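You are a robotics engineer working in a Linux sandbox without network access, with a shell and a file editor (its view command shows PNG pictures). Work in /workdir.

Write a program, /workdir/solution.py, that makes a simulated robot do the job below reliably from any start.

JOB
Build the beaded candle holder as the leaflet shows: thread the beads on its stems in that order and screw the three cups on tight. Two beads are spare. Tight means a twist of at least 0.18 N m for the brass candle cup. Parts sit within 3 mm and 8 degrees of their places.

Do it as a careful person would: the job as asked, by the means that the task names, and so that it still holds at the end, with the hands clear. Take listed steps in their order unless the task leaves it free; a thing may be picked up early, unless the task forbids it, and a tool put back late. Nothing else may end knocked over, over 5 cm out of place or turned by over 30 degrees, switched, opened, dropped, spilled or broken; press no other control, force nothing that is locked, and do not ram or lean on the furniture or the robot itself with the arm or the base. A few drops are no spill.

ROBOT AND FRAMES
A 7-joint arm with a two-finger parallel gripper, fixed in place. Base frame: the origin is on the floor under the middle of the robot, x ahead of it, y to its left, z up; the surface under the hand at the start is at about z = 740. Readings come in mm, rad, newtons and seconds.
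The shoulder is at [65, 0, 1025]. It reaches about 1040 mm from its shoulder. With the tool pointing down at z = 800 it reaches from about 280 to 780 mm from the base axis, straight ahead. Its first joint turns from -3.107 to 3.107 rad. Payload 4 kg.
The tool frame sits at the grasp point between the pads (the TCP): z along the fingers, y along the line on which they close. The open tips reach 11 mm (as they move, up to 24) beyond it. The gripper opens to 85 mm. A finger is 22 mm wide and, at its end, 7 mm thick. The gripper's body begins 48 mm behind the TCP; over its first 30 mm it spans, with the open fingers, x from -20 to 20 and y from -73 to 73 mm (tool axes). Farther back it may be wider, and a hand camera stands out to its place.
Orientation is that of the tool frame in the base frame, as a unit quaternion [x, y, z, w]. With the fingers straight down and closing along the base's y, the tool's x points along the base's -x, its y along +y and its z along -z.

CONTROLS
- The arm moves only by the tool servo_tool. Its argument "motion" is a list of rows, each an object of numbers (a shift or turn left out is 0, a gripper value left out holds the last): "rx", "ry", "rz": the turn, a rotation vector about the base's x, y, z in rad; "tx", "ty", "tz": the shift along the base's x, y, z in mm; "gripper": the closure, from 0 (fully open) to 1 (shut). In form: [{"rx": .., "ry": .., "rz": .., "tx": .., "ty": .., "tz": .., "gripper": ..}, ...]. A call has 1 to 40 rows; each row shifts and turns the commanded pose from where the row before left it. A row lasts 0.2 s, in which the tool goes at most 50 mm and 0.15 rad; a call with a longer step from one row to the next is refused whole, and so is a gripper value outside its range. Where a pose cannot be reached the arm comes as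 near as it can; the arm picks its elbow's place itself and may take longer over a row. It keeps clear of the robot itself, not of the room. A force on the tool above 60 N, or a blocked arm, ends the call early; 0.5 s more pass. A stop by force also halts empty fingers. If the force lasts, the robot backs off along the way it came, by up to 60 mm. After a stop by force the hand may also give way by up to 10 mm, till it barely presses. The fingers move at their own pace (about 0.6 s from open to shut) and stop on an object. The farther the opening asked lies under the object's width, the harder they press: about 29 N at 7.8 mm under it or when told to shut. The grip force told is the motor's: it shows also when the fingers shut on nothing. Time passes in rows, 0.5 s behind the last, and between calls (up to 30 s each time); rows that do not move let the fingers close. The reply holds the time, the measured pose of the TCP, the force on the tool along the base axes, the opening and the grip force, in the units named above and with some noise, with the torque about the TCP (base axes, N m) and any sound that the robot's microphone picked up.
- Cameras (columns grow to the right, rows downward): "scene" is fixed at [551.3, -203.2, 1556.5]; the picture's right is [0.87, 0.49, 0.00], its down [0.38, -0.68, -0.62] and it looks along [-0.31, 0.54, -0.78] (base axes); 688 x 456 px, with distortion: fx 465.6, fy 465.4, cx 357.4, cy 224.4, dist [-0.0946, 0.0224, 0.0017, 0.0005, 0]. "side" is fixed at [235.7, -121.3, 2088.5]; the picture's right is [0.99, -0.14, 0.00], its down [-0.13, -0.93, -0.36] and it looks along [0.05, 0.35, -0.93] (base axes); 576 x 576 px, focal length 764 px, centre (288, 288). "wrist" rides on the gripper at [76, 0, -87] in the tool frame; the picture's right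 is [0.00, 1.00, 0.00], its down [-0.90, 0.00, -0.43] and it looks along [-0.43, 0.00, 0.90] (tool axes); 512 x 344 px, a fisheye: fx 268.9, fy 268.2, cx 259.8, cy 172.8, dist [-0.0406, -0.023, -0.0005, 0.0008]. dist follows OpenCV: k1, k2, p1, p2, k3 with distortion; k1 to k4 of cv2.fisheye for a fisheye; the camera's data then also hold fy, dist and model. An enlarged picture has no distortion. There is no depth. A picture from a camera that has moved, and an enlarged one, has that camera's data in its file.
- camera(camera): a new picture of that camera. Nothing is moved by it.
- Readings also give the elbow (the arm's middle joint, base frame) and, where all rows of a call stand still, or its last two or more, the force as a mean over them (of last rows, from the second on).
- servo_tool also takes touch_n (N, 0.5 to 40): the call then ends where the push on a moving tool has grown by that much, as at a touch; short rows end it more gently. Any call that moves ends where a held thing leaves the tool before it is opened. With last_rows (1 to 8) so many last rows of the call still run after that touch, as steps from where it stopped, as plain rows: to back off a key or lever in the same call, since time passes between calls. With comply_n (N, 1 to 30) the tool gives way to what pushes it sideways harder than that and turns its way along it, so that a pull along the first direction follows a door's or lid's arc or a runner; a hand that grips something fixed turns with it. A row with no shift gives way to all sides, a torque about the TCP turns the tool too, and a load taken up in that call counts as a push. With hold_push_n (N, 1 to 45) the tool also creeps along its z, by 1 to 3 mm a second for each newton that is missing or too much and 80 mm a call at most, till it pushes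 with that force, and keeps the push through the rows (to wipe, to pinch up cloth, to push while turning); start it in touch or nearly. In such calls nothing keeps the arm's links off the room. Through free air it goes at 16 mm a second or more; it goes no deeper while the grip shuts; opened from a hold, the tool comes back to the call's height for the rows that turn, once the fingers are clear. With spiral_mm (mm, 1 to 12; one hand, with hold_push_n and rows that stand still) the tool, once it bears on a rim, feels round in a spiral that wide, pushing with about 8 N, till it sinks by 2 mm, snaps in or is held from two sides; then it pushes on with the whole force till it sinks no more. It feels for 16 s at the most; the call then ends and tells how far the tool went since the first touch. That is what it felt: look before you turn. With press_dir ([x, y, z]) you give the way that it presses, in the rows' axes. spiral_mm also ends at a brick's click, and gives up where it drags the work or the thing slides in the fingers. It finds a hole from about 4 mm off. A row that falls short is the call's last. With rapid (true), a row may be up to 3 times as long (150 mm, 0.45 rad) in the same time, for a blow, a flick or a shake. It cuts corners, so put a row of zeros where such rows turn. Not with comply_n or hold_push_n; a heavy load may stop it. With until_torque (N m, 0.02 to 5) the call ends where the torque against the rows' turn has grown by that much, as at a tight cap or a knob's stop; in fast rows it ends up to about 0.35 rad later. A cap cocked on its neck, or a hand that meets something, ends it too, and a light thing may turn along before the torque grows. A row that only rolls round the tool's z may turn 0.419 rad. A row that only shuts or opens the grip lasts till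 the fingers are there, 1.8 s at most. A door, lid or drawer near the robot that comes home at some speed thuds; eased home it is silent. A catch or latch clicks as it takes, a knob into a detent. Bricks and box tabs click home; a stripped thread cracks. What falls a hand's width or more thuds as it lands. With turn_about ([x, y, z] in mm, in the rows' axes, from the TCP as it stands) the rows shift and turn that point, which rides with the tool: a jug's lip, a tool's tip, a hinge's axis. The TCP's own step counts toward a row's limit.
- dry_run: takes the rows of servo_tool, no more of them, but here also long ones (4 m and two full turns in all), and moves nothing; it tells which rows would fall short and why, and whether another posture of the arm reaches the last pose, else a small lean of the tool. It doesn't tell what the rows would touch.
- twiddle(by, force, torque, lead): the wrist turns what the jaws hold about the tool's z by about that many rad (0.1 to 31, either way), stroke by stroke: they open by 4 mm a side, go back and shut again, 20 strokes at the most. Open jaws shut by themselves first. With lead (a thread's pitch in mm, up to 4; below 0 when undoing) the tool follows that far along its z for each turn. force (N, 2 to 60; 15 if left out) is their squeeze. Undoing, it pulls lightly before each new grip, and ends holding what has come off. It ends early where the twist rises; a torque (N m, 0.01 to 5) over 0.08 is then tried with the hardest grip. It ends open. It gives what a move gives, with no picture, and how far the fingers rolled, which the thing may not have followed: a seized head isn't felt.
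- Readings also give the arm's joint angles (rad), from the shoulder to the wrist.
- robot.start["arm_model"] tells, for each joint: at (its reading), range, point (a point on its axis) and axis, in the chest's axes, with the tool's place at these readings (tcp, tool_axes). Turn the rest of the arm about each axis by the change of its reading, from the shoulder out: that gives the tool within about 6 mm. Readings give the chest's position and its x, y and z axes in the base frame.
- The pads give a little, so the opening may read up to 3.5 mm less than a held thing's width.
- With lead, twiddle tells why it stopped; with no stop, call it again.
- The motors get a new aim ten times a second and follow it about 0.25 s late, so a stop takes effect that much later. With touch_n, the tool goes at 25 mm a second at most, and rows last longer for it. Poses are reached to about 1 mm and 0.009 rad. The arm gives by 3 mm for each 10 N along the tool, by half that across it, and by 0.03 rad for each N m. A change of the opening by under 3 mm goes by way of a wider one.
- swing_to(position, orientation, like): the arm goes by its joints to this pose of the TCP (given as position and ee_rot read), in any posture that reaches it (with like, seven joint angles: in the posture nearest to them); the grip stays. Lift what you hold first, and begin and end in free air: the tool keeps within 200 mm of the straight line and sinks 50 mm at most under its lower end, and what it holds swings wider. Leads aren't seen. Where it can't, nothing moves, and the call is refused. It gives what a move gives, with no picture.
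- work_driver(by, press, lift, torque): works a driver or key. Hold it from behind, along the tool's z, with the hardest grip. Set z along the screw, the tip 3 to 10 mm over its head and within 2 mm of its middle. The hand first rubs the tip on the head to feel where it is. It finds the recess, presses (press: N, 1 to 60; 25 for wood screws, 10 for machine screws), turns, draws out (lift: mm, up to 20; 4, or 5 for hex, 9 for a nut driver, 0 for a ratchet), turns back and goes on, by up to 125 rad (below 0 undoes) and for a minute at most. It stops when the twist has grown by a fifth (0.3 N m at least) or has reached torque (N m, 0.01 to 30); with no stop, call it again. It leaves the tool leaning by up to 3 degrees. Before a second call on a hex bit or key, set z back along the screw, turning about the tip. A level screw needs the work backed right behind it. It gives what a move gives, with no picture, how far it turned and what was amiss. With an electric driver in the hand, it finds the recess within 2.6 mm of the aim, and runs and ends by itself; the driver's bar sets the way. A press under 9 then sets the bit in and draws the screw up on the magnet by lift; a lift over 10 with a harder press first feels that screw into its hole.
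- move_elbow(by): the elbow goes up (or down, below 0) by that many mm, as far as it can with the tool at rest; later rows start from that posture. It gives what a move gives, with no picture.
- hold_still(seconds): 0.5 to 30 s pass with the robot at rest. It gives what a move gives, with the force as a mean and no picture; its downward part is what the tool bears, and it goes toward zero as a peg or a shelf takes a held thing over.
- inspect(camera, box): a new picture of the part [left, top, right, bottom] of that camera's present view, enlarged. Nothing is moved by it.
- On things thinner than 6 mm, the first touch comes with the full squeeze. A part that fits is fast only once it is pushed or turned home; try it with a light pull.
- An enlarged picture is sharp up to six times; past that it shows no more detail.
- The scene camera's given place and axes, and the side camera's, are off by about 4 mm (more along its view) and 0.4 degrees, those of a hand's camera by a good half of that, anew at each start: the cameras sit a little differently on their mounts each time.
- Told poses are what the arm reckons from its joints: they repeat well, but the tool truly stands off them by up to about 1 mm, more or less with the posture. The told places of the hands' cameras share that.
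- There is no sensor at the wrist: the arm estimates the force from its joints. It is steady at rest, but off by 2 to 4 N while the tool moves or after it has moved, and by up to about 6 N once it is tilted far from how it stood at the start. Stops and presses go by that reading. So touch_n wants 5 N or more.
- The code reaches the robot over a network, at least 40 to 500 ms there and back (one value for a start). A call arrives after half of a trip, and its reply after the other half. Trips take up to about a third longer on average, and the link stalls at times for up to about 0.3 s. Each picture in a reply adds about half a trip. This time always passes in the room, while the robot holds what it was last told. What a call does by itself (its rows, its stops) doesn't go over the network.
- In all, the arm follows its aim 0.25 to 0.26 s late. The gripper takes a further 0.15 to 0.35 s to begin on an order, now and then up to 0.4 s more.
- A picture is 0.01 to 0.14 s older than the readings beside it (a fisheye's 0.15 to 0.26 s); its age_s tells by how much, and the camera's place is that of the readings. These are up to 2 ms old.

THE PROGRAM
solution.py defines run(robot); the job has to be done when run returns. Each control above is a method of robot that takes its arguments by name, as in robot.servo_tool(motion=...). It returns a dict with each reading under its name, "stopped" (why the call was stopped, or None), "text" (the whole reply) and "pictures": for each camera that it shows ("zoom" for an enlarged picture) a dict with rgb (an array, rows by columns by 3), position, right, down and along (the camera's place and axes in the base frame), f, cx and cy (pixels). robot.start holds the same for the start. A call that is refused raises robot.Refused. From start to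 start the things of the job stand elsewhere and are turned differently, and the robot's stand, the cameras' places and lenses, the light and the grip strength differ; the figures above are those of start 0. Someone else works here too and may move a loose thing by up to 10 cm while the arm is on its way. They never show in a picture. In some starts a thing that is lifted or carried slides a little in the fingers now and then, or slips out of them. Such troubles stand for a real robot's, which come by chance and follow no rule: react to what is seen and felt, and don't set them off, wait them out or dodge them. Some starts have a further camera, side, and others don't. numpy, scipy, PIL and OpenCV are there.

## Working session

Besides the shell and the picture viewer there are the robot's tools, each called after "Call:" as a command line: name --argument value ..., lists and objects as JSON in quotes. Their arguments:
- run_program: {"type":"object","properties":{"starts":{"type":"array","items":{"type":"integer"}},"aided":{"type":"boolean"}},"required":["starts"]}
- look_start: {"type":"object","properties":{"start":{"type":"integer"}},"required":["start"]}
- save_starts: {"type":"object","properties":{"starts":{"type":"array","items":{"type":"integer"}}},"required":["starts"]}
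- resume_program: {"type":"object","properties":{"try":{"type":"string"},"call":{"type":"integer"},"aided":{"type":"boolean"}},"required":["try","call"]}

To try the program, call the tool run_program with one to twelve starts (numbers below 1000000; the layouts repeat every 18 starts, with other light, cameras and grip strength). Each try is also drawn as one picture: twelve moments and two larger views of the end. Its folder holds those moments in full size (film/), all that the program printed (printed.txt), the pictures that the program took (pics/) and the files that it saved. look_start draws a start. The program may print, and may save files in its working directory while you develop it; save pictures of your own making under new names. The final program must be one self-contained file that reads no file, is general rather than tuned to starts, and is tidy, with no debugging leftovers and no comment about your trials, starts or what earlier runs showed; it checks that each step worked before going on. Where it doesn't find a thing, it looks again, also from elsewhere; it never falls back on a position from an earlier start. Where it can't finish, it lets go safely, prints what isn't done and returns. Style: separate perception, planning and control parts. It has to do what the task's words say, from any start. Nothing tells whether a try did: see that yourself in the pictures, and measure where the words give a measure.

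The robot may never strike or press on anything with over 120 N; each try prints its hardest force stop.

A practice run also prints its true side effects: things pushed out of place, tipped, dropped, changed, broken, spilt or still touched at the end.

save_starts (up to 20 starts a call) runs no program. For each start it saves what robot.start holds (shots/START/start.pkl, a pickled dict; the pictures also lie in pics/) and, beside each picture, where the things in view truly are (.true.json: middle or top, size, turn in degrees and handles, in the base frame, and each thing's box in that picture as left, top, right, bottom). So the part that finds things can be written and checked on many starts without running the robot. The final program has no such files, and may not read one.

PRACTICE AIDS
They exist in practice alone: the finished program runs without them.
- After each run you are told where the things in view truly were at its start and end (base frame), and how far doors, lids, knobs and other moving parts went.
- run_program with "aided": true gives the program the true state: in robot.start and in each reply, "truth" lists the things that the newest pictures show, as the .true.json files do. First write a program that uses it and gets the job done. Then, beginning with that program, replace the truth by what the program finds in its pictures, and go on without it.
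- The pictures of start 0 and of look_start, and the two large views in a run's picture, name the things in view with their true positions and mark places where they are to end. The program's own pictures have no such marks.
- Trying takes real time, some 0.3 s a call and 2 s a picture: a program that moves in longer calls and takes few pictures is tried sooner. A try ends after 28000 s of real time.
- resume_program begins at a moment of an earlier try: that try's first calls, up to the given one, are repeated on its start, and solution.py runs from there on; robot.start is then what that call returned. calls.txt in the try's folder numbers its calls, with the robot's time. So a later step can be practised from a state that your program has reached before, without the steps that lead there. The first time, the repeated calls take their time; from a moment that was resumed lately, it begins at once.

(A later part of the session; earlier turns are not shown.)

Call:
run_program --starts '[74,75,76,77,78,83,86,87,104,101]'

```text
start 74: the program ran to its end; ended at 1197 s after 541 calls; force stops 0; side effects: none; picture: runs/036_start74/film.png
truly, at the start (base frame, mm): orange bicone bead middle [676.0, 90.0, 751.0], turned -148.0 degrees; white disc bead middle [459.0, 177.0, 745.0], turned 18.0 degrees; blue round bead middle [649.0, 421.0, 751.0], turned -137.0 degrees; teal wheel bead middle [449.0, 640.0, 748.0], turned 12.0 degrees; red barrel bead middle [592.0, -41.0, 759.0], turned 10.0 degrees; black drum bead middle [481.0, 504.0, 755.0], turned -168.0 degrees; white disc bead middle [707.0, -167.0, 745.0], turned -128.0 degrees; red barrel bead middle [492.0, 552.0, 759.0], turned 61.0 degrees; teal wheel bead middle [379.0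, 57.0, 748.0], turned -93.0 degrees; orange bicone bead middle [431.0, 486.0, 756.0], turned 122.0 degrees; blue round bead middle [378.0, 316.0, 751.0], turned 114.0 degrees; orange bicone bead middle [608.0, 24.0, 756.0], turned 134.0 degrees; white disc bead middle [510.0, 28.0, 749.0], turned -160.0 degrees; blue round bead middle [439.0, 115.0, 751.0], turned 120.0 degrees; teal wheel bead middle [483.0, -233.0, 748.0], turned -26.0 degrees; red barrel bead middle [456.0, 274.0, 754.0], turned 157.0 degrees
truly, at the end (base frame, mm): orange bicone bead middle [571.0, 285.0, 781.0], turned -154.0 degrees; white disc bead middle [570.0, 199.0, 795.0], turned -13.0 degrees; blue round bead middle [570.0, 200.0, 878.0], turned 142.0 degrees; teal wheel bead middle [570.0, 115.0, 834.0], turned -49.0 degrees; red barrel bead middle [571.0, 285.0, 856.0], turned 12.0 degrees; black drum bead middle [571.0, 200.0, 780.0], turned 151.0 degrees; white disc bead middle [571.0, 285.0, 798.0], turned -112.0 degrees; red barrel bead middle [571.0, 199.0, 814.0], turned 15.0 degrees; teal wheel bead middle [571.0, 200.0, 836.0], turned -102.0 degrees; orange bicone bead middle [570.0, 115.0, 781.0], turned 71.0 degrees; blue round bead middle [571.0, 115.0, 814.0], turned 72.0 degrees; orange bicone bead middle [571.0, 199.0, 855.0], turned 146.0 degrees; white disc bead middle [570.0, 115.0, 798.0], turned -102.0 degrees; blue round bead middle [571.0, 284.0, 814.0], turned 98.0 degrees; teal wheel bead middle [571.0, 285.0, 834.0], turned 8.0 degrees; red barrel bead middle [571.0, 115.0, 856.0], turned 121.0 degrees

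start 75: the program ran to its end; ended at 1199 s after 533 calls; force stops 0; side effects: none; picture: runs/036_start75/film.png
truly, at the start (base frame, mm): orange bicone bead middle [480.0, 211.0, 751.0], turned 18.0 degrees; white disc bead middle [682.0, 388.0, 745.0], turned -64.0 degrees; blue round bead middle [378.0, 663.0, 751.0], turned 83.0 degrees; teal wheel bead middle [425.0, 436.0, 748.0], turned 171.0 degrees; red barrel bead middle [656.0, 266.0, 754.0], turned -45.0 degrees; black drum bead middle [361.0, 375.0, 750.0], turned 69.0 degrees; white disc bead middle [368.0, 101.0, 745.0], turned -43.0 degrees; red barrel bead middle [494.0, 499.0, 754.0], turned 121.0 degrees; teal wheel bead middle [747.0, -16.0, 748.0], turned 135.0 degrees; orange bicone bead middle [388.0, 268.0, 751.0], turned -3.0 degrees; blue round bead middle [662.0, 689.0, 751.0], turned 26.0 degrees; orange bicone bead middle [648.0, 213.0, 751.0], turned -74.0 degrees; white disc bead middle [523.0, -22.0, 750.0], turned 76.0 degrees; blue round bead middle [661.0, 68.0, 751.0], turned 132.0 degrees; teal wheel bead middle [524.0, 155.0, 753.0], turned -24.0 degrees; red barrel bead middle [477.0, 99.0, 759.0], turned -76.0 degrees
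truly, at the end (base frame, mm): orange bicone bead middle [570.0, 265.0, 781.0], turned -62.0 degrees; white disc bead middle [570.0, 265.0, 798.0], turned -104.0 degrees; blue round bead middle [570.0, 435.0, 814.0], turned 11.0 degrees; teal wheel bead middle [569.0, 265.0, 834.0], turned 120.0 degrees; red barrel bead middle [570.0, 435.0, 856.0], turned -84.0 degrees; black drum bead middle [570.0, 350.0, 780.0], turned 7.0 degrees; white disc bead middle [570.0, 350.0, 795.0], turned -50.0 degrees; red barrel bead middle [569.0, 265.0, 856.0], turned 72.0 degrees; teal wheel bead middle [570.0, 435.0, 834.0], turned 135.0 degrees; orange bicone bead middle [570.0, 435.0, 781.0], turned -37.0 degrees; blue round bead middle [570.0, 350.0, 878.0], turned -24.0 degrees; orange bicone bead middle [570.0, 350.0, 855.0], turned -34.0 degrees; white disc bead middle [570.0, 435.0, 798.0], turned 77.0 degrees; blue round bead middle [570.0, 265.0, 814.0], turned 95.0 degrees; teal wheel bead middle [570.0, 350.0, 836.0], turned -45.0 degrees; red barrel bead middle [570.0, 350.0, 814.0], turned -90.0 degrees

start 76: the program ran to its end; ended at 1380 s after 554 calls; force stops 0; side effects: none; picture: runs/036_start76/film.png
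truly, at the start (base frame, mm): orange bicone bead middle [502.0, 585.0, 751.0], turned 84.0 degrees; white disc bead middle [177.0, 796.0, 750.0], turned -116.0 degrees; blue round bead middle [57.0, 696.0, 751.0], turned -7.0 degrees; teal wheel bead middle [227.0, 654.0, 751.0], turned -32.0 degrees; red barrel bead middle [378.0, 344.0, 754.0], turned 104.0 degrees; black drum bead middle [104.0, 663.0, 750.0], turned -45.0 degrees; white disc bead middle [418.0, 390.0, 745.0], turned -17.0 degrees; red barrel bead middle [173.0, 711.0, 759.0], turned 122.0 degrees; teal wheel bead middle [761.0, 228.0, 748.0], turned -171.0 degrees; orange bicone bead middle [565.0, 501.0, 751.0], turned 150.0 degrees; blue round bead middle [454.0, 613.0, 751.0], turned 154.0 degrees; orange bicone bead middle [631.0, 449.0, 751.0], turned 52.0 degrees; white disc bead middle [649.0, 380.0, 745.0], turned -47.0 degrees; blue round bead middle [564.0, 225.0, 756.0], turned -104.0 degrees; teal wheel bead middle [719.0, 146.0, 748.0], turned -56.0 degrees; red barrel bead middle [769.0, 306.0, 754.0], turned 142.0 degrees
truly, at the end (base frame, mm): orange bicone bead middle [439.0, 509.0, 855.0], turned 102.0 degrees; white disc bead middle [439.0, 509.0, 795.0], turned -101.0 degrees; blue round bead middle [499.0, 449.0, 814.0], turned -59.0 degrees; teal wheel bead middle [499.0, 449.0, 834.0], turned -64.0 degrees; red barrel bead middle [439.0, 509.0, 814.0], turned 100.0 degrees; black drum bead middle [439.0, 510.0, 780.0], turned -74.0 degrees; white disc bead middle [499.0, 449.0, 798.0], turned -63.0 degrees; red barrel bead middle [379.0, 570.0, 856.0], turned 83.0 degrees; teal wheel bead middle [439.0, 509.0, 836.0], turned -149.0 degrees; orange bicone bead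 middle [379.0, 569.0, 781.0], turned 143.0 degrees; blue round bead middle [438.0, 509.0, 878.0], turned 123.0 degrees; orange bicone bead middle [499.0, 449.0, 781.0], turned 21.0 degrees; white disc bead middle [379.0, 569.0, 798.0], turned -34.0 degrees; blue round bead middle [379.0, 569.0, 814.0], turned -79.0 degrees; teal wheel bead middle [379.0, 569.0, 834.0], turned -26.0 degrees; red barrel bead middle [498.0, 449.0, 856.0], turned 164.0 degrees

start 77: the program ran to its end; ended at 1145 s after 536 calls; force stops 0; side effects: none; picture: runs/036_start77/film.png
truly, at the start (base frame, mm): orange bicone bead middle [622.0, 393.0, 751.0], turned 11.0 degrees; white disc bead middle [187.0, 756.0, 745.0], turned -29.0 degrees; blue round bead middle [291.0, 372.0, 751.0], turned -147.0 degrees; teal wheel bead middle [175.0, 565.0, 753.0], turned -159.0 degrees; red barrel bead middle [372.0, 144.0, 754.0], turned 155.0 degrees; black drum bead middle [50.0, 454.0, 750.0], turned -151.0 degrees; white disc bead middle [511.0, 247.0, 750.0], turned -55.0 degrees; red barrel bead middle [23.0, 531.0, 751.0], turned 124.0 degrees; teal wheel bead middle [726.0, 300.0, 748.0], turned -104.0 degrees; orange bicone bead middle [-4.0, 644.0, 751.0], turned -4.0 degrees; blue round bead middle [105.0, 629.0, 756.0], turned 81.0 degrees; orange bicone bead middle [666.0, 103.0, 751.0], turned 12.0 degrees; white disc bead middle [489.0, 69.0, 748.0], turned -59.0 degrees; blue round bead middle [517.0, 399.0, 751.0], turned -49.0 degrees; teal wheel bead middle [630.0, 291.0, 748.0], turned 55.0 degrees; red barrel bead middle [327.0, 181.0, 754.0], turned 174.0 degrees
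truly, at the end (base frame, mm): orange bicone bead middle [369.0, 439.0, 855.0], turned 99.0 degrees; white disc bead middle [368.0, 439.0, 795.0], turned -62.0 degrees; blue round bead middle [368.0, 439.0, 878.0], turned 167.0 degrees; teal wheel bead middle [428.0, 378.0, 834.0], turned 166.0 degrees; red barrel bead middle [309.0, 500.0, 856.0], turned -172.0 degrees; black drum bead middle [369.0, 439.0, 780.0], turned 125.0 degrees; white disc bead middle [428.0, 378.0, 798.0], turned -35.0 degrees; red barrel bead middle [369.0, 439.0, 814.0], turned 84.0 degrees; teal wheel bead middle [369.0, 439.0, 836.0], turned -81.0 degrees; orange bicone bead middle [428.0, 378.0, 781.0], turned -61.0 degrees; blue round bead middle [309.0, 500.0, 814.0], turned 33.0 degrees; orange bicone bead middle [309.0, 500.0, 781.0], turned 50.0 degrees; white disc bead middle [309.0, 500.0, 798.0], turned -26.0 degrees; blue round bead middle [428.0, 378.0, 814.0], turned -48.0 degrees; teal wheel bead middle [309.0, 500.0, 834.0], turned 72.0 degrees; red barrel bead middle [428.0, 378.0, 856.0], turned -177.0 degrees

start 78: the program ran to its end; ended at 1223 s after 536 calls; force stops 0; side effects: none; picture: runs/036_start78/film.png
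truly, at the start (base frame, mm): orange bicone bead middle [671.0, 149.0, 751.0], turned -18.0 degrees; white disc bead middle [471.0, 222.0, 745.0], turned -120.0 degrees; blue round bead middle [479.0, 149.0, 751.0], turned 79.0 degrees; teal wheel bead middle [380.0, 282.0, 748.0], turned 16.0 degrees; red barrel bead middle [365.0, 58.0, 754.0], turned 56.0 degrees; black drum bead middle [476.0, 617.0, 750.0], turned 148.0 degrees; white disc bead middle [416.0, -128.0, 749.0], turned -15.0 degrees; red barrel bead middle [415.0, 603.0, 754.0], turned 46.0 degrees; teal wheel bead middle [472.0, -107.0, 753.0], turned 79.0 degrees; orange bicone bead middle [584.0, 426.0, 756.0], turned -109.0 degrees; blue round bead middle [675.0, 599.0, 751.0], turned -102.0 degrees; orange bicone bead middle [371.0, -230.0, 751.0], turned 55.0 degrees; white disc bead middle [652.0, 42.0, 745.0], turned -35.0 degrees; blue round bead middle [425.0, 40.0, 751.0], turned 40.0 degrees; teal wheel bead middle [719.0, -143.0, 748.0], turned 101.0 degrees; red barrel bead middle [548.0, -273.0, 754.0], turned -91.0 degrees
truly, at the end (base frame, mm): orange bicone bead middle [570.0, 150.0, 855.0], turned -34.0 degrees; white disc bead middle [571.0, 150.0, 795.0], turned -89.0 degrees; blue round bead middle [570.0, 65.0, 814.0], turned 33.0 degrees; teal wheel bead middle [570.0, 150.0, 836.0], turned 31.0 degrees; red barrel bead middle [570.0, 65.0, 856.0], turned 44.0 degrees; black drum bead middle [571.0, 150.0, 780.0], turned 94.0 degrees; white disc bead middle [571.0, 235.0, 798.0], turned -36.0 degrees; red barrel bead middle [570.0, 150.0, 814.0], turned -14.0 degrees; teal wheel bead middle [570.0, 235.0, 834.0], turned 94.0 degrees; orange bicone bead middle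 [570.0, 65.0, 781.0], turned -144.0 degrees; blue round bead middle [570.0, 150.0, 878.0], turned -163.0 degrees; orange bicone bead middle [570.0, 235.0, 781.0], turned 92.0 degrees; white disc bead middle [570.0, 65.0, 798.0], turned -37.0 degrees; blue round bead middle [570.0, 235.0, 814.0], turned 33.0 degrees; teal wheel bead middle [570.0, 65.0, 834.0], turned 113.0 degrees; red barrel bead middle [570.0, 235.0, 856.0], turned -62.0 degrees

start 83: the program ran to its end; ended at 1296 s after 569 calls; force stops 0; side effects: none; picture: runs/036_start83/film.png
truly, at the start (base frame, mm): orange bicone bead middle [279.0, 238.0, 751.0], turned 163.0 degrees; white disc bead middle [212.0, 450.0, 745.0], turned 152.0 degrees; blue round bead middle [-27.0, 522.0, 751.0], turned -151.0 degrees; teal wheel bead middle [150.0, 409.0, 748.0], turned 90.0 degrees; red barrel bead middle [714.0, 161.0, 754.0], turned 54.0 degrees; black drum bead middle [235.0, 578.0, 755.0], turned -53.0 degrees; white disc bead middle [600.0, 367.0, 745.0], turned -72.0 degrees; red barrel bead middle [275.0, 653.0, 754.0], turned 152.0 degrees; teal wheel bead middle [521.0, 28.0, 748.0], turned -141.0 degrees; orange bicone bead middle [278.0, 836.0, 751.0], turned -171.0 degrees; blue round bead middle [336.0, 345.0, 751.0], turned 73.0 degrees; orange bicone bead middle [405.0, 298.0, 751.0], turned -113.0 degrees; white disc bead middle [354.0, 179.0, 745.0], turned 17.0 degrees; blue round bead middle [516.0, 296.0, 756.0], turned 177.0 degrees; teal wheel bead middle [329.0, 267.0, 748.0], turned -91.0 degrees; red barrel bead middle [566.0, 342.0, 751.0], turned 144.0 degrees
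truly, at the end (base frame, mm): orange bicone bead middle [428.0, 378.0, 781.0], turned 124.0 degrees; white disc bead middle [308.0, 499.0, 798.0], turned 120.0 degrees; blue round bead middle [428.0, 379.0, 814.0], turned 146.0 degrees; teal wheel bead middle [428.0, 379.0, 834.0], turned 55.0 degrees; red barrel bead middle [428.0, 379.0, 856.0], turned 83.0 degrees; black drum bead middle [368.0, 439.0, 780.0], turned -73.0 degrees; white disc bead middle [368.0, 438.0, 795.0], turned -48.0 degrees; red barrel bead middle [368.0, 438.0, 814.0], turned 122.0 degrees; teal wheel bead middle [368.0, 439.0, 836.0], turned -102.0 degrees; orange bicone bead middle [368.0, 439.0, 855.0], turned 127.0 degrees; blue round bead middle [368.0, 439.0, 878.0], turned 17.0 degrees; orange bicone bead middle [308.0, 499.0, 781.0], turned -97.0 degrees; white disc bead middle [428.0, 379.0, 798.0], turned 37.0 degrees; blue round bead middle [308.0, 499.0, 814.0], turned -170.0 degrees; teal wheel bead middle [308.0, 499.0, 834.0], turned -92.0 degrees; red barrel bead middle [308.0, 499.0, 856.0], turned -1.0 degrees

start 86: the program ran to its end; ended at 505 s after 243 calls; force stops 0; side effects: none; picture: runs/036_start86/film.png
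truly, at the start (base frame, mm): orange bicone bead middle [509.0, 500.0, 751.0], turned -7.0 degrees; white disc bead middle [142.0, 433.0, 745.0], turned -46.0 degrees; blue round bead middle [231.0, 817.0, 753.0], turned 126.0 degrees; teal wheel bead middle [209.0, 719.0, 753.0], turned 22.0 degrees; red barrel bead middle [298.0, 634.0, 754.0], turned -22.0 degrees; black drum bead middle [16.0, 744.0, 755.0], turned 71.0 degrees; white disc bead middle [383.0, 137.0, 745.0], turned 63.0 degrees; red barrel bead middle [43.0, 473.0, 754.0], turned 41.0 degrees; teal wheel bead middle [682.0, 292.0, 748.0], turned -84.0 degrees; orange bicone bead middle [11.0, 580.0, 751.0], turned 108.0 degrees; blue round bead middle [53.0, 707.0, 756.0], turned 126.0 degrees; orange bicone bead middle [453.0, 408.0, 756.0], turned 82.0 degrees; white disc bead middle [288.0, 329.0, 745.0], turned -157.0 degrees; blue round bead middle [177.0, 342.0, 751.0], turned 34.0 degrees; teal wheel bead middle [482.0, 96.0, 748.0], turned -149.0 degrees; red barrel bead middle [374.0, 291.0, 759.0], turned -97.0 degrees
truly, at the end (base frame, mm): orange bicone bead middle [509.0, 500.0, 751.0], turned -7.0 degrees; white disc bead middle [214.0, 593.0, 808.0], turned -79.0 degrees; blue round bead middle [231.0, 817.0, 753.0], turned 126.0 degrees; teal wheel bead middle [209.0, 719.0, 753.0], turned 22.0 degrees; red barrel bead middle [298.0, 634.0, 754.0], turned -22.0 degrees; black drum bead middle [274.0, 532.0, 780.0], turned 23.0 degrees; white disc bead middle [383.0, 137.0, 745.0], turned 63.0 degrees; red barrel bead middle [43.0, 473.0, 754.0], turned 41.0 degrees; teal wheel bead middle [682.0, 292.0, 748.0], turned -84.0 degrees; orange bicone bead middle [333.0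, 472.0, 781.0], turned 53.0 degrees; blue round bead middle [53.0, 707.0, 756.0], turned 126.0 degrees; orange bicone bead middle [214.0, 593.0, 781.0], turned 78.0 degrees; white disc bead middle [214.0, 593.0, 798.0], turned -165.0 degrees; blue round bead middle [177.0, 342.0, 751.0], turned 34.0 degrees; teal wheel bead middle [482.0, 96.0, 748.0], turned -149.0 degrees; red barrel bead middle [372.0, 292.0, 759.0], turned -97.0 degrees

start 87: the program ran to its end; ended at 1131 s after 538 calls; force stops 0; side effects: none; picture: runs/036_start87/film.png
truly, at the start (base frame, mm): orange bicone bead middle [711.0, 333.0, 751.0], turned 102.0 degrees; white disc bead middle [298.0, 302.0, 745.0], turned -145.0 degrees; blue round bead middle [169.0, 429.0, 751.0], turned -14.0 degrees; teal wheel bead middle [9.0, 520.0, 748.0], turned -142.0 degrees; red barrel bead middle [390.0, 179.0, 751.0], turned 142.0 degrees; black drum bead middle [14.0, 704.0, 750.0], turned 104.0 degrees; white disc bead middle [357.0, 286.0, 745.0], turned 24.0 degrees; red barrel bead middle [277.0, 811.0, 754.0], turned -66.0 degrees; teal wheel bead middle [516.0, 20.0, 748.0], turned -47.0 degrees; orange bicone bead middle [198.0, 336.0, 751.0], turned 148.0 degrees; blue round bead middle [-32.0, 605.0, 751.0], turned -69.0 degrees; orange bicone bead middle [253.0, 266.0, 751.0], turned 61.0 degrees; white disc bead middle [352.0, 156.0, 745.0], turned 170.0 degrees; blue round bead middle [416.0, 99.0, 751.0], turned -128.0 degrees; teal wheel bead middle [559.0, 156.0, 753.0], turned 117.0 degrees; red barrel bead middle [747.0, 156.0, 754.0], turned -44.0 degrees
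truly, at the end (base frame, mm): orange bicone bead middle [368.0, 438.0, 855.0], turned 122.0 degrees; white disc bead middle [308.0, 499.0, 798.0], turned -142.0 degrees; blue round bead middle [368.0, 438.0, 878.0], turned -47.0 degrees; teal wheel bead middle [428.0, 378.0, 834.0], turned 166.0 degrees; red barrel bead middle [368.0, 438.0, 814.0], turned 178.0 degrees; black drum bead middle [368.0, 439.0, 780.0], turned 57.0 degrees; white disc bead middle [428.0, 378.0, 798.0], turned 26.0 degrees; red barrel bead middle [428.0, 378.0, 856.0], turned -52.0 degrees; teal wheel bead middle [308.0, 498.0, 834.0], turned -6.0 degrees; orange bicone bead middle [308.0, 498.0, 781.0], turned 120.0 degrees; blue round bead middle [428.0, 378.0, 814.0], turned -153.0 degrees; orange bicone bead middle [428.0, 379.0, 781.0], turned 63.0 degrees; white disc bead middle [368.0, 439.0, 795.0], turned -168.0 degrees; blue round bead middle [308.0, 498.0, 814.0], turned -104.0 degrees; teal wheel bead middle [368.0, 438.0, 836.0], turned 147.0 degrees; red barrel bead middle [308.0, 498.0, 856.0], turned -13.0 degrees

start 104: the program ran to its end; ended at 1331 s after 563 calls; force stops 1, the hardest at 68 N; side effects: none; picture: runs/036_start104/film.png
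truly, at the start (base frame, mm): orange bicone bead middle [509.0, 500.0, 751.0], turned -7.0 degrees; white disc bead middle [142.0, 433.0, 745.0], turned -46.0 degrees; blue round bead middle [231.0, 817.0, 753.0], turned 126.0 degrees; teal wheel bead middle [209.0, 719.0, 753.0], turned 22.0 degrees; red barrel bead middle [298.0, 634.0, 754.0], turned -22.0 degrees; black drum bead middle [16.0, 744.0, 755.0], turned 71.0 degrees; white disc bead middle [383.0, 137.0, 745.0], turned 63.0 degrees; red barrel bead middle [43.0, 473.0, 754.0], turned 41.0 degrees; teal wheel bead middle [682.0, 292.0, 748.0], turned -84.0 degrees; orange bicone bead middle [11.0, 580.0, 751.0], turned 108.0 degrees; blue round bead middle [53.0, 707.0, 756.0], turned 126.0 degrees; orange bicone bead middle [453.0, 408.0, 756.0], turned 82.0 degrees; white disc bead middle [288.0, 329.0, 745.0], turned -157.0 degrees; blue round bead middle [177.0, 342.0, 751.0], turned 34.0 degrees; teal wheel bead middle [482.0, 96.0, 748.0], turned -149.0 degrees; red barrel bead middle [374.0, 291.0, 759.0], turned -97.0 degrees
truly, at the end (base frame, mm): orange bicone bead middle [297.0, 509.0, 855.0], turned -12.0 degrees; white disc bead middle [357.0, 449.0, 798.0], turned -79.0 degrees; blue round bead middle [297.0, 509.0, 878.0], turned 44.0 degrees; teal wheel bead middle [298.0, 509.0, 836.0], turned -11.0 degrees; red barrel bead middle [297.0, 509.0, 814.0], turned -50.0 degrees; black drum bead middle [297.0, 509.0, 780.0], turned 22.0 degrees; white disc bead middle [297.0, 509.0, 795.0], turned 81.0 degrees; red barrel bead middle [238.0, 570.0, 856.0], turned -9.0 degrees; teal wheel bead middle [357.0, 449.0, 834.0], turned -66.0 degrees; orange bicone bead middle [358.0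, 449.0, 781.0], turned 55.0 degrees; blue round bead middle [358.0, 449.0, 814.0], turned 77.0 degrees; orange bicone bead middle [237.0, 569.0, 781.0], turned 77.0 degrees; white disc bead middle [238.0, 569.0, 798.0], turned -171.0 degrees; blue round bead middle [237.0, 569.0, 814.0], turned 12.0 degrees; teal wheel bead middle [237.0, 570.0, 834.0], turned -119.0 degrees; red barrel bead middle [357.0, 448.0, 856.0], turned -98.0 degrees

start 101: the program ran to its end; ended at 1348 s after 567 calls; force stops 0; side effects: none; picture: runs/036_start101/film.png
truly, at the start (base frame, mm): orange bicone bead middle [279.0, 238.0, 751.0], turned 163.0 degrees; white disc bead middle [212.0, 450.0, 745.0], turned 152.0 degrees; blue round bead middle [-27.0, 522.0, 751.0], turned -151.0 degrees; teal wheel bead middle [150.0, 409.0, 748.0], turned 90.0 degrees; red barrel bead middle [714.0, 161.0, 754.0], turned 54.0 degrees; black drum bead middle [235.0, 578.0, 755.0], turned -53.0 degrees; white disc bead middle [600.0, 367.0, 745.0], turned -72.0 degrees; red barrel bead middle [275.0, 653.0, 754.0], turned 152.0 degrees; teal wheel bead middle [521.0, 28.0, 748.0], turned -141.0 degrees; orange bicone bead middle [278.0, 836.0, 751.0], turned -171.0 degrees; blue round bead middle [336.0, 345.0, 751.0], turned 73.0 degrees; orange bicone bead middle [405.0, 298.0, 751.0], turned -113.0 degrees; white disc bead middle [354.0, 179.0, 745.0], turned 17.0 degrees; blue round bead middle [516.0, 296.0, 756.0], turned 177.0 degrees; teal wheel bead middle [329.0, 267.0, 748.0], turned -91.0 degrees; red barrel bead middle [566.0, 342.0, 751.0], turned 144.0 degrees
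truly, at the end (base frame, mm): orange bicone bead middle [428.0, 379.0, 781.0], turned 124.0 degrees; white disc bead middle [308.0, 499.0, 798.0], turned 121.0 degrees; blue round bead middle [428.0, 379.0, 814.0], turned 145.0 degrees; teal wheel bead middle [428.0, 379.0, 834.0], turned 55.0 degrees; red barrel bead middle [308.0, 499.0, 856.0], turned 83.0 degrees; black drum bead middle [368.0, 439.0, 780.0], turned -73.0 degrees; white disc bead middle [368.0, 439.0, 795.0], turned -51.0 degrees; red barrel bead middle [428.0, 378.0, 856.0], turned 129.0 degrees; teal wheel bead middle [308.0, 500.0, 834.0], turned -102.0 degrees; orange bicone bead middle [367.0, 439.0, 855.0], turned 128.0 degrees; blue round bead middle [367.0, 439.0, 878.0], turned 19.0 degrees; orange bicone bead middle [308.0, 500.0, 781.0], turned -98.0 degrees; white disc bead middle [428.0, 379.0, 798.0], turned 37.0 degrees; blue round bead middle [308.0, 499.0, 814.0], turned -170.0 degrees; teal wheel bead middle [367.0, 439.0, 836.0], turned -93.0 degrees; red barrel bead middle [368.0, 439.0, 814.0], turned 4.0 degrees
```

```bash
cd /workdir; awk '/== black 1/,0' runs/036_start86/log.txt | grep -v "elbow" | cut -c1-200 | tr -s ' ' | head -90
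```

```text
== black 1 call 83
 loose black [ 15.96 743.97 756.02] tilt 0 sup 0.84 hole 0.81 share 1.00 height 5.9
 grasp cost 0.9 tilt 10 swivel 0
 grip 26.0 30.9 [-0.16 0.07 0.27]
 held [ 0.44 0.46 16.99] [ 0.18 -0.00 -0.98] moved 1.1 0deg sup 0.81 hole 0.68 share 0.87
 held [ 0.78 0.37 16.94] [ 0.18 0.00 -0.98] moved 0.4 0deg sup 0.80 hole 0.65 share 0.87
 tip [-0.35 0.09 0.00] sup 0.58 share 1.00 tilt 10 depth 52
 held [ 1.17 0.33 16.67] [ 0.18 0.00 -0.98] moved 0.5 0deg sup 0.79 hole 0.66 share 0.87
 inserted depth 52.1 of 52.0 [0.09 0.60] lean 0.1 [-0.7, 0.1, 1.1]
 stack black [-0.31 0.40 2.49] along 0.7 sup 0.67 hole 0.53
 settled black 1 2.487126838624523 t 206.8
== white 0 call 101
 loose white [288.52 329.40 746.77] tilt 0 sup 0.81 hole 0.79 share 1.00 height 1.7
 grasp cost 0.3 tilt 0 swivel 0
 grip 29.7 30.9 [-0.17 0.18 0.18]
 held [ 0.58 0.53 19.43] [ 0.01 -0.00 -1.00] moved 1.4 0deg sup 0.82 hole 0.81 share 0.90
 held [ 0.65 0.78 22.96] [ 0.01 0.00 -1.00] moved 3.5 0deg sup 0.79 hole 0.81 share 0.92
 tip [-0.23 -0.04 0.00] sup 0.71 share 1.00 tilt 0 depth 52
 [114 servo_tool t=232.5] stopped in row 5: the held thing left the tool; the commanded pose is now the measured one | None | [233.1, 571.8, 893.1] [0.9, 0.5, 0.7] 14.8 
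 [115 servo_tool t=234.4] stopped in row 5: the force on the tool changed by as much as was asked; the commanded pose now lies on the row's line, as far along as the tool got | None | [233.3, 571.9,
 [116 servo_tool t=236.4] stopped in row 5: the force on the tool changed by as much as was asked; the commanded pose now lies on the row's line, as far along as the tool got | None | [233.2, 572.1,
 held [ 1.01 6.34 27.28] [ 0.00 0.19 -0.98] moved 7.1 11deg sup 0.76 hole 0.09 share 0.65
 inserted depth 16.0 of 52.0 [-3.41 3.39] lean 0.6 [-0.7, 0.9, 0.0]
 TROUBLE the stem missed the hole of the white part
 settled white 0 None t 265.7
 loose white [142.96 432.79 746.86] tilt 1 sup 0.81 hole 0.80 share 1.00 height 1.7
 grasp cost 0.3 tilt 0 swivel 0
 grip 29.7 30.5 [-0.42 -0.00 0.18]
 held [ 1.12 1.20 19.85] [ 0.00 0.01 -1.00] moved 1.7 0deg sup 0.79 hole 0.82 share 0.88
 held [ 1.24 0.62 23.16] [-0.00 -0.01 -1.00] moved 3.4 1deg sup 0.81 hole 0.82 share 0.88
 tip [ 0.16 -0.11 -0.00] sup 0.11 share 1.00 tilt 0 depth 52
 TROUBLE the stem's tip is not clearly seen
 held [ 0.73 0.70 23.27] [ 0.00 -0.02 -1.00] moved 0.5 0deg sup 0.77 hole 0.71 share 0.87
 tip [ 0.02 0.05 -0.00] sup 0.25 share 1.00 tilt 1 depth 52
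 TROUBLE the stem's tip is not clearly seen
 held [ 1.85 0.39 23.04] [-0.01 -0.01 -1.00] moved 1.2 0deg sup 0.78 hole 0.82 share 0.86
 tip [-0.23 0.24 0.00] sup 0.16 share 1.00 tilt 1 depth 52
 TROUBLE the stem's tip is not clearly seen
 held [ 1.12 0.88 22.44] [-0.00 -0.02 -1.00] moved 1.1 0deg sup 0.78 hole 0.73 share 0.87
 [160 servo_tool t=318.8] stopped in row 8: the force on the tool changed by as much as was asked; the commanded pose now lies on the row's line, as far along as the tool got | None | [124.1, 565.8,
 put down [ 0.02 -0.14 1.75]
sight 1 0 0 0 [ -5.29 -13.81 0.00] 0.43
sight 1 -50 0 0 [ 6.69 12.92 -0.00] 0.33
sight 1 50 0 0 [ 2.23 4.98 -0.00] 0.37
sight 1 100 0 0 [-8.72 -8.26 -0.00] 0.39
sight 1 -100 0 0 [ 3.74 3.68 -0.00] 0.41
sight 0 0 0 0 [ 0.03 12.33 -0.00] 0.33
sight 0 -50 0 0 [ 7.91 13.79 -0.00] 0.29
sight 0 50 0 0 [7.03 1.21 0.00] 0.46
sight 0 100 0 0 [ -8.70 -12.44 -0.00] 0.41
sight 0 -100 0 0 [-7.50 9.51 0.00] 0.42
sight 2 0 0 0 [ 6.91 10.64 -0.00] 0.40
sight 2 -50 0 0 [10.22 13.07 -0.00] 0.21
sight 2 50 0 0 [ 9.72 -5.22 0.00] 0.14
sight 2 100 0 0 [14.97 -0.99 0.00] 0.18
sight 2 -100 0 0 [ 2.03 -0.99 -0.00] 0.40
holder 0.71 0.59 0.57 [263.90 541.01 757.00]
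sight 1 0 0 0 [10.20 -8.62 0.00] 0.79
sight 1 -50 0 0 [11.20 -8.35 0.00] 0.64
sight 0 0 0 0 [10.73 -6.26 0.00] 0.59
sight 0 -50 0 0 [10.67 -8.35 0.00] 0.77
sight 0 50 0 0 [10.56 -8.39 0.00] 0.73
sight 2 0 0 0 [10.10 -8.82 0.00] 0.78
sight 2 -50 0 0 [10.85 -8.69 0.00] 0.65
stems [ 10.60 -8.54 146.67] -0.12 [1, 0, 2]
 loose white [124.59 566.55 746.53] tilt 1 sup 0.80 hole 0.80 share 1.00 height 1.4
 grasp cost 0.3 tilt 0 swivel 0
 grip 29.1 31.2 [0.08 0.68 0.08]
 held [-0.38 0.53 19.55] [ 0.01 0.01 -1.00] moved 1.1 1deg sup 0.81 hole 0.75 share 0.84
 held [ 0.32 0.39 19.19] [ 0.01 0.01 -1.00] moved 0.8 0deg sup 0.83 hole 0.83 share 0.85
 tip [ 0.13 -0.01 -0.00] sup 0.76 share 1.00 tilt 1 depth 52
 held [ 0.82 0.49 18.91] [ 0.01 0.01 -1.00] moved 0.6 0deg sup 0.71 hole 0.32 share 0.85
 inserted depth 51.2 of 52.0 [0.22 1.14] lean 0.2 [-0.7, -0.6, 0.0]
 stack white [ 0.05 0.82 11.59] along 1.0 sup 0.69 hole 0.57
 stack white [-0.72 0.49 11.44] along 1.0 sup 0.60 hole 0.34
 STUCK 11.441341300577005
 stack white [-0.71 0.49 11.47] along 1.0 sup 0.60 hole 0.32
 stack white [-0.49 0.23 12.76] along 0.7 sup 0.56 hole 0.29
 stack white [ 0.04 0.71 11.60] along 0.8 sup 0.68 hole 0.56
 stack white [-0.55 0.15 10.76] along 1.8 sup 0.56 hole 0.36
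 stack white [-0.18 0.80 12.42] along -1.6 sup 0.48 hole 0.60
 stack white [ 0.40 0.37 12.29] along 0.3 sup 0.66 hole 0.59
CANNOT GO ON the white part hangs high on its stem
LEFT ['the left stem lacks: white, blue, teal, red, cup', 'the middle stem lacks: white, red, teal, orange, blue, cup', 'the right stem lacks: white, blue, teal, red, cup'] parts [('blue', array([ 51.
```

```bash
cd /workdir && python3 brief.py runs/036_start{74,75,76,77,78,83,87,101,104} | grep -v "^survey\|agreeing\|^wrench\|^stems\|^LEFT \[\]\|== cup\|^cal\|loose" | cut -c1-200 | tr -s ' '
```

```text
##### runs/036_start74
== black 1 call 82
 [97 servo_tool t=163.2] None | thud | [571.0, 199.9, 873.8] [0.7, 1.3, 1.6] 40.0
== white 2 call 118
== orange 1 call 302
 [307 servo_tool t=504.1] sttouch| None | [605.9, 25.3, 767.3] [1.7, 0.2, 3.1] 43.2
 held [ 3.26 0.12 12.97] [-0.00 0.04 -1.00] moved 6.3 2deg sup 0.82 hole 0.00 share 0.93
 tip [-0.17 0.02 0.00] sup 0.40 share 0.80 tilt 0 depth 10
 twist 0.31 turned 25.4
 recentre
 twist 0.35 turned 25.1
 twist 0.33 turned 25.9
##### runs/036_start75
== blue 1 call 317
 grasp cost 5.3 tilt 43 swivel -0
 recentre
 twist 0.56 turned 25.4
 twist 0.41 turned 25.4
 twist 0.37 turned 26.0
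##### runs/036_start76
== white 2 call 120
 TROUBLE the white part is no longer where it was
== white 1 call 143
 held [-4.34 -1.01 18.67] [ 0.36 -0.02 -0.93] moved 4.4 1deg sup 0.77 hole 0.82 share 0.94
 [155 servo_tool t=300.6] sttouch| None | [437.7, 506.6, 921.9] [-1.5, -0.8, -0.9] 30.0
 [156 servo_tool t=302.9] sttouch| None | [438.0, 507.2, 922.7] [-1.2, -0.4, 0.0] 30.0
 inserted depth 0.6 of 52.0 [0.49 0.85] lean 1.0 [-1.2, -0.4, 0.0]
 TROUBLE the stem missed the hole of the white part
== teal 2 call 241
 twist 0.53 turned 25.4
 recentre
 twist 0.55 turned 25.6
 inserted depth 2.9 of 10.0 [-0.23 0.39] lean 0.3 [-0.9, -0.8, -0.1]
 TROUBLE the stem missed the hole of the cup part
 twist 0.50 turned 25.9
##### runs/036_start77
== white 0 call 100
== red 1 call 190
 grasp cost 5.8 tilt 30 swivel -48
 held [ 2.02 -0.30 18.53] [ 0.83 0.00 -0.55] moved 2.2 8deg sup 0.88 hole 0.81 share 0.86
 twist 0.48 turned 25.6
 recentre
 twist 0.42 turned 25.1
 grasp cost 7.5 tilt 0 swivel 15
 twist 0.49 turned 25.6
##### runs/036_start78
== black 1 call 82
 tip [-0.04 0.43 0.00] sup 0.48 share 1.00 tilt 10 depth 52
== white 0 call 100
== white 1 call 136
 TROUBLE the white part is no longer where it was
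 recentre
 twist 0.54 turned 25.4
 twist 0.47 turned 25.6
 twist 0.33 turned 25.8
##### runs/036_start83
== blue 2 call 172
 held [ 1.20 0.70 12.28] [-0.00 -0.14 -0.99] moved 0.1 9deg sup 0.81 hole 0.77 share 0.89
== teal 0 call 210
 TROUBLE the fingers missed the teal part
== teal 1 call 255
 TROUBLE the teal part is no longer where it was
== red 0 call 278
 grasp cost 9.3 tilt 55 swivel 5
 twist 0.47 turned 25.1
 recentre
 twist 0.40 turned 25.1
 grasp cost 7.7 tilt 6 swivel 0
 put down [0.87 0.46 0.44]
 twist 0.39 turned 25.6
##### runs/036_start87
== white 1 call 136
 tip [ 1.19 -0.32 -0.00] sup 0.71 share 1.00 tilt 6 depth 52
== red 1 call 190
 grasp cost 5.7 tilt 36 swivel 16
 twist 0.46 turned 25.1
 recentre
 twist 0.49 turned 25.1
 recentre
 twist 0.43 turned 25.6
##### runs/036_start101
== red 1 call 190
 TROUBLE the fingers missed the red part
 grasp cost 9.3 tilt 55 swivel 5
== red 2 call 292
 TROUBLE the red part is no longer where it was
 twist 0.53 turned 25.1
 twist 0.44 turned 25.1
 grasp cost 7.7 tilt 6 swivel 0
 put down [0.67 0.62 0.62]
 twist 0.44 turned 25.6
##### runs/036_start104
== orange 0 call 47
 held [ 2.20 0.64 12.00] [ 0.00 0.01 -1.00] moved 6.6 0deg sup 0.83 hole 0.00 share 0.96
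== black 1 call 83
 stack black [-0.30 -0.70 -3.81] along -2.4 sup 0.45 hole 0.42
 settled black 1 -3.806694081652797 t 181.2
== blue 1 call 320
 grasp cost 36.8 tilt 36 swivel -40
 [335 servo_tool t=586.0] sttouch| None | [131.2, 566.5, 770.7] [-0.5, -0.8, 2.7] 23.1
 put down [ 0.39 -0.85 1.19]
 grasp cost 7.3 tilt 48 swivel 6
 twist 0.46 turned 25.4
 twist 0.61 turned 25.1
 [498 twiddle t=1135.2] the force on the tool passed its limit at 68 N (the readings are from after the stop); the commanded pose is now the measured one | None | [247.5, 510.8, 928.8] [-0.2, 1.5, -
 twist 0.38 turned 28.6
```

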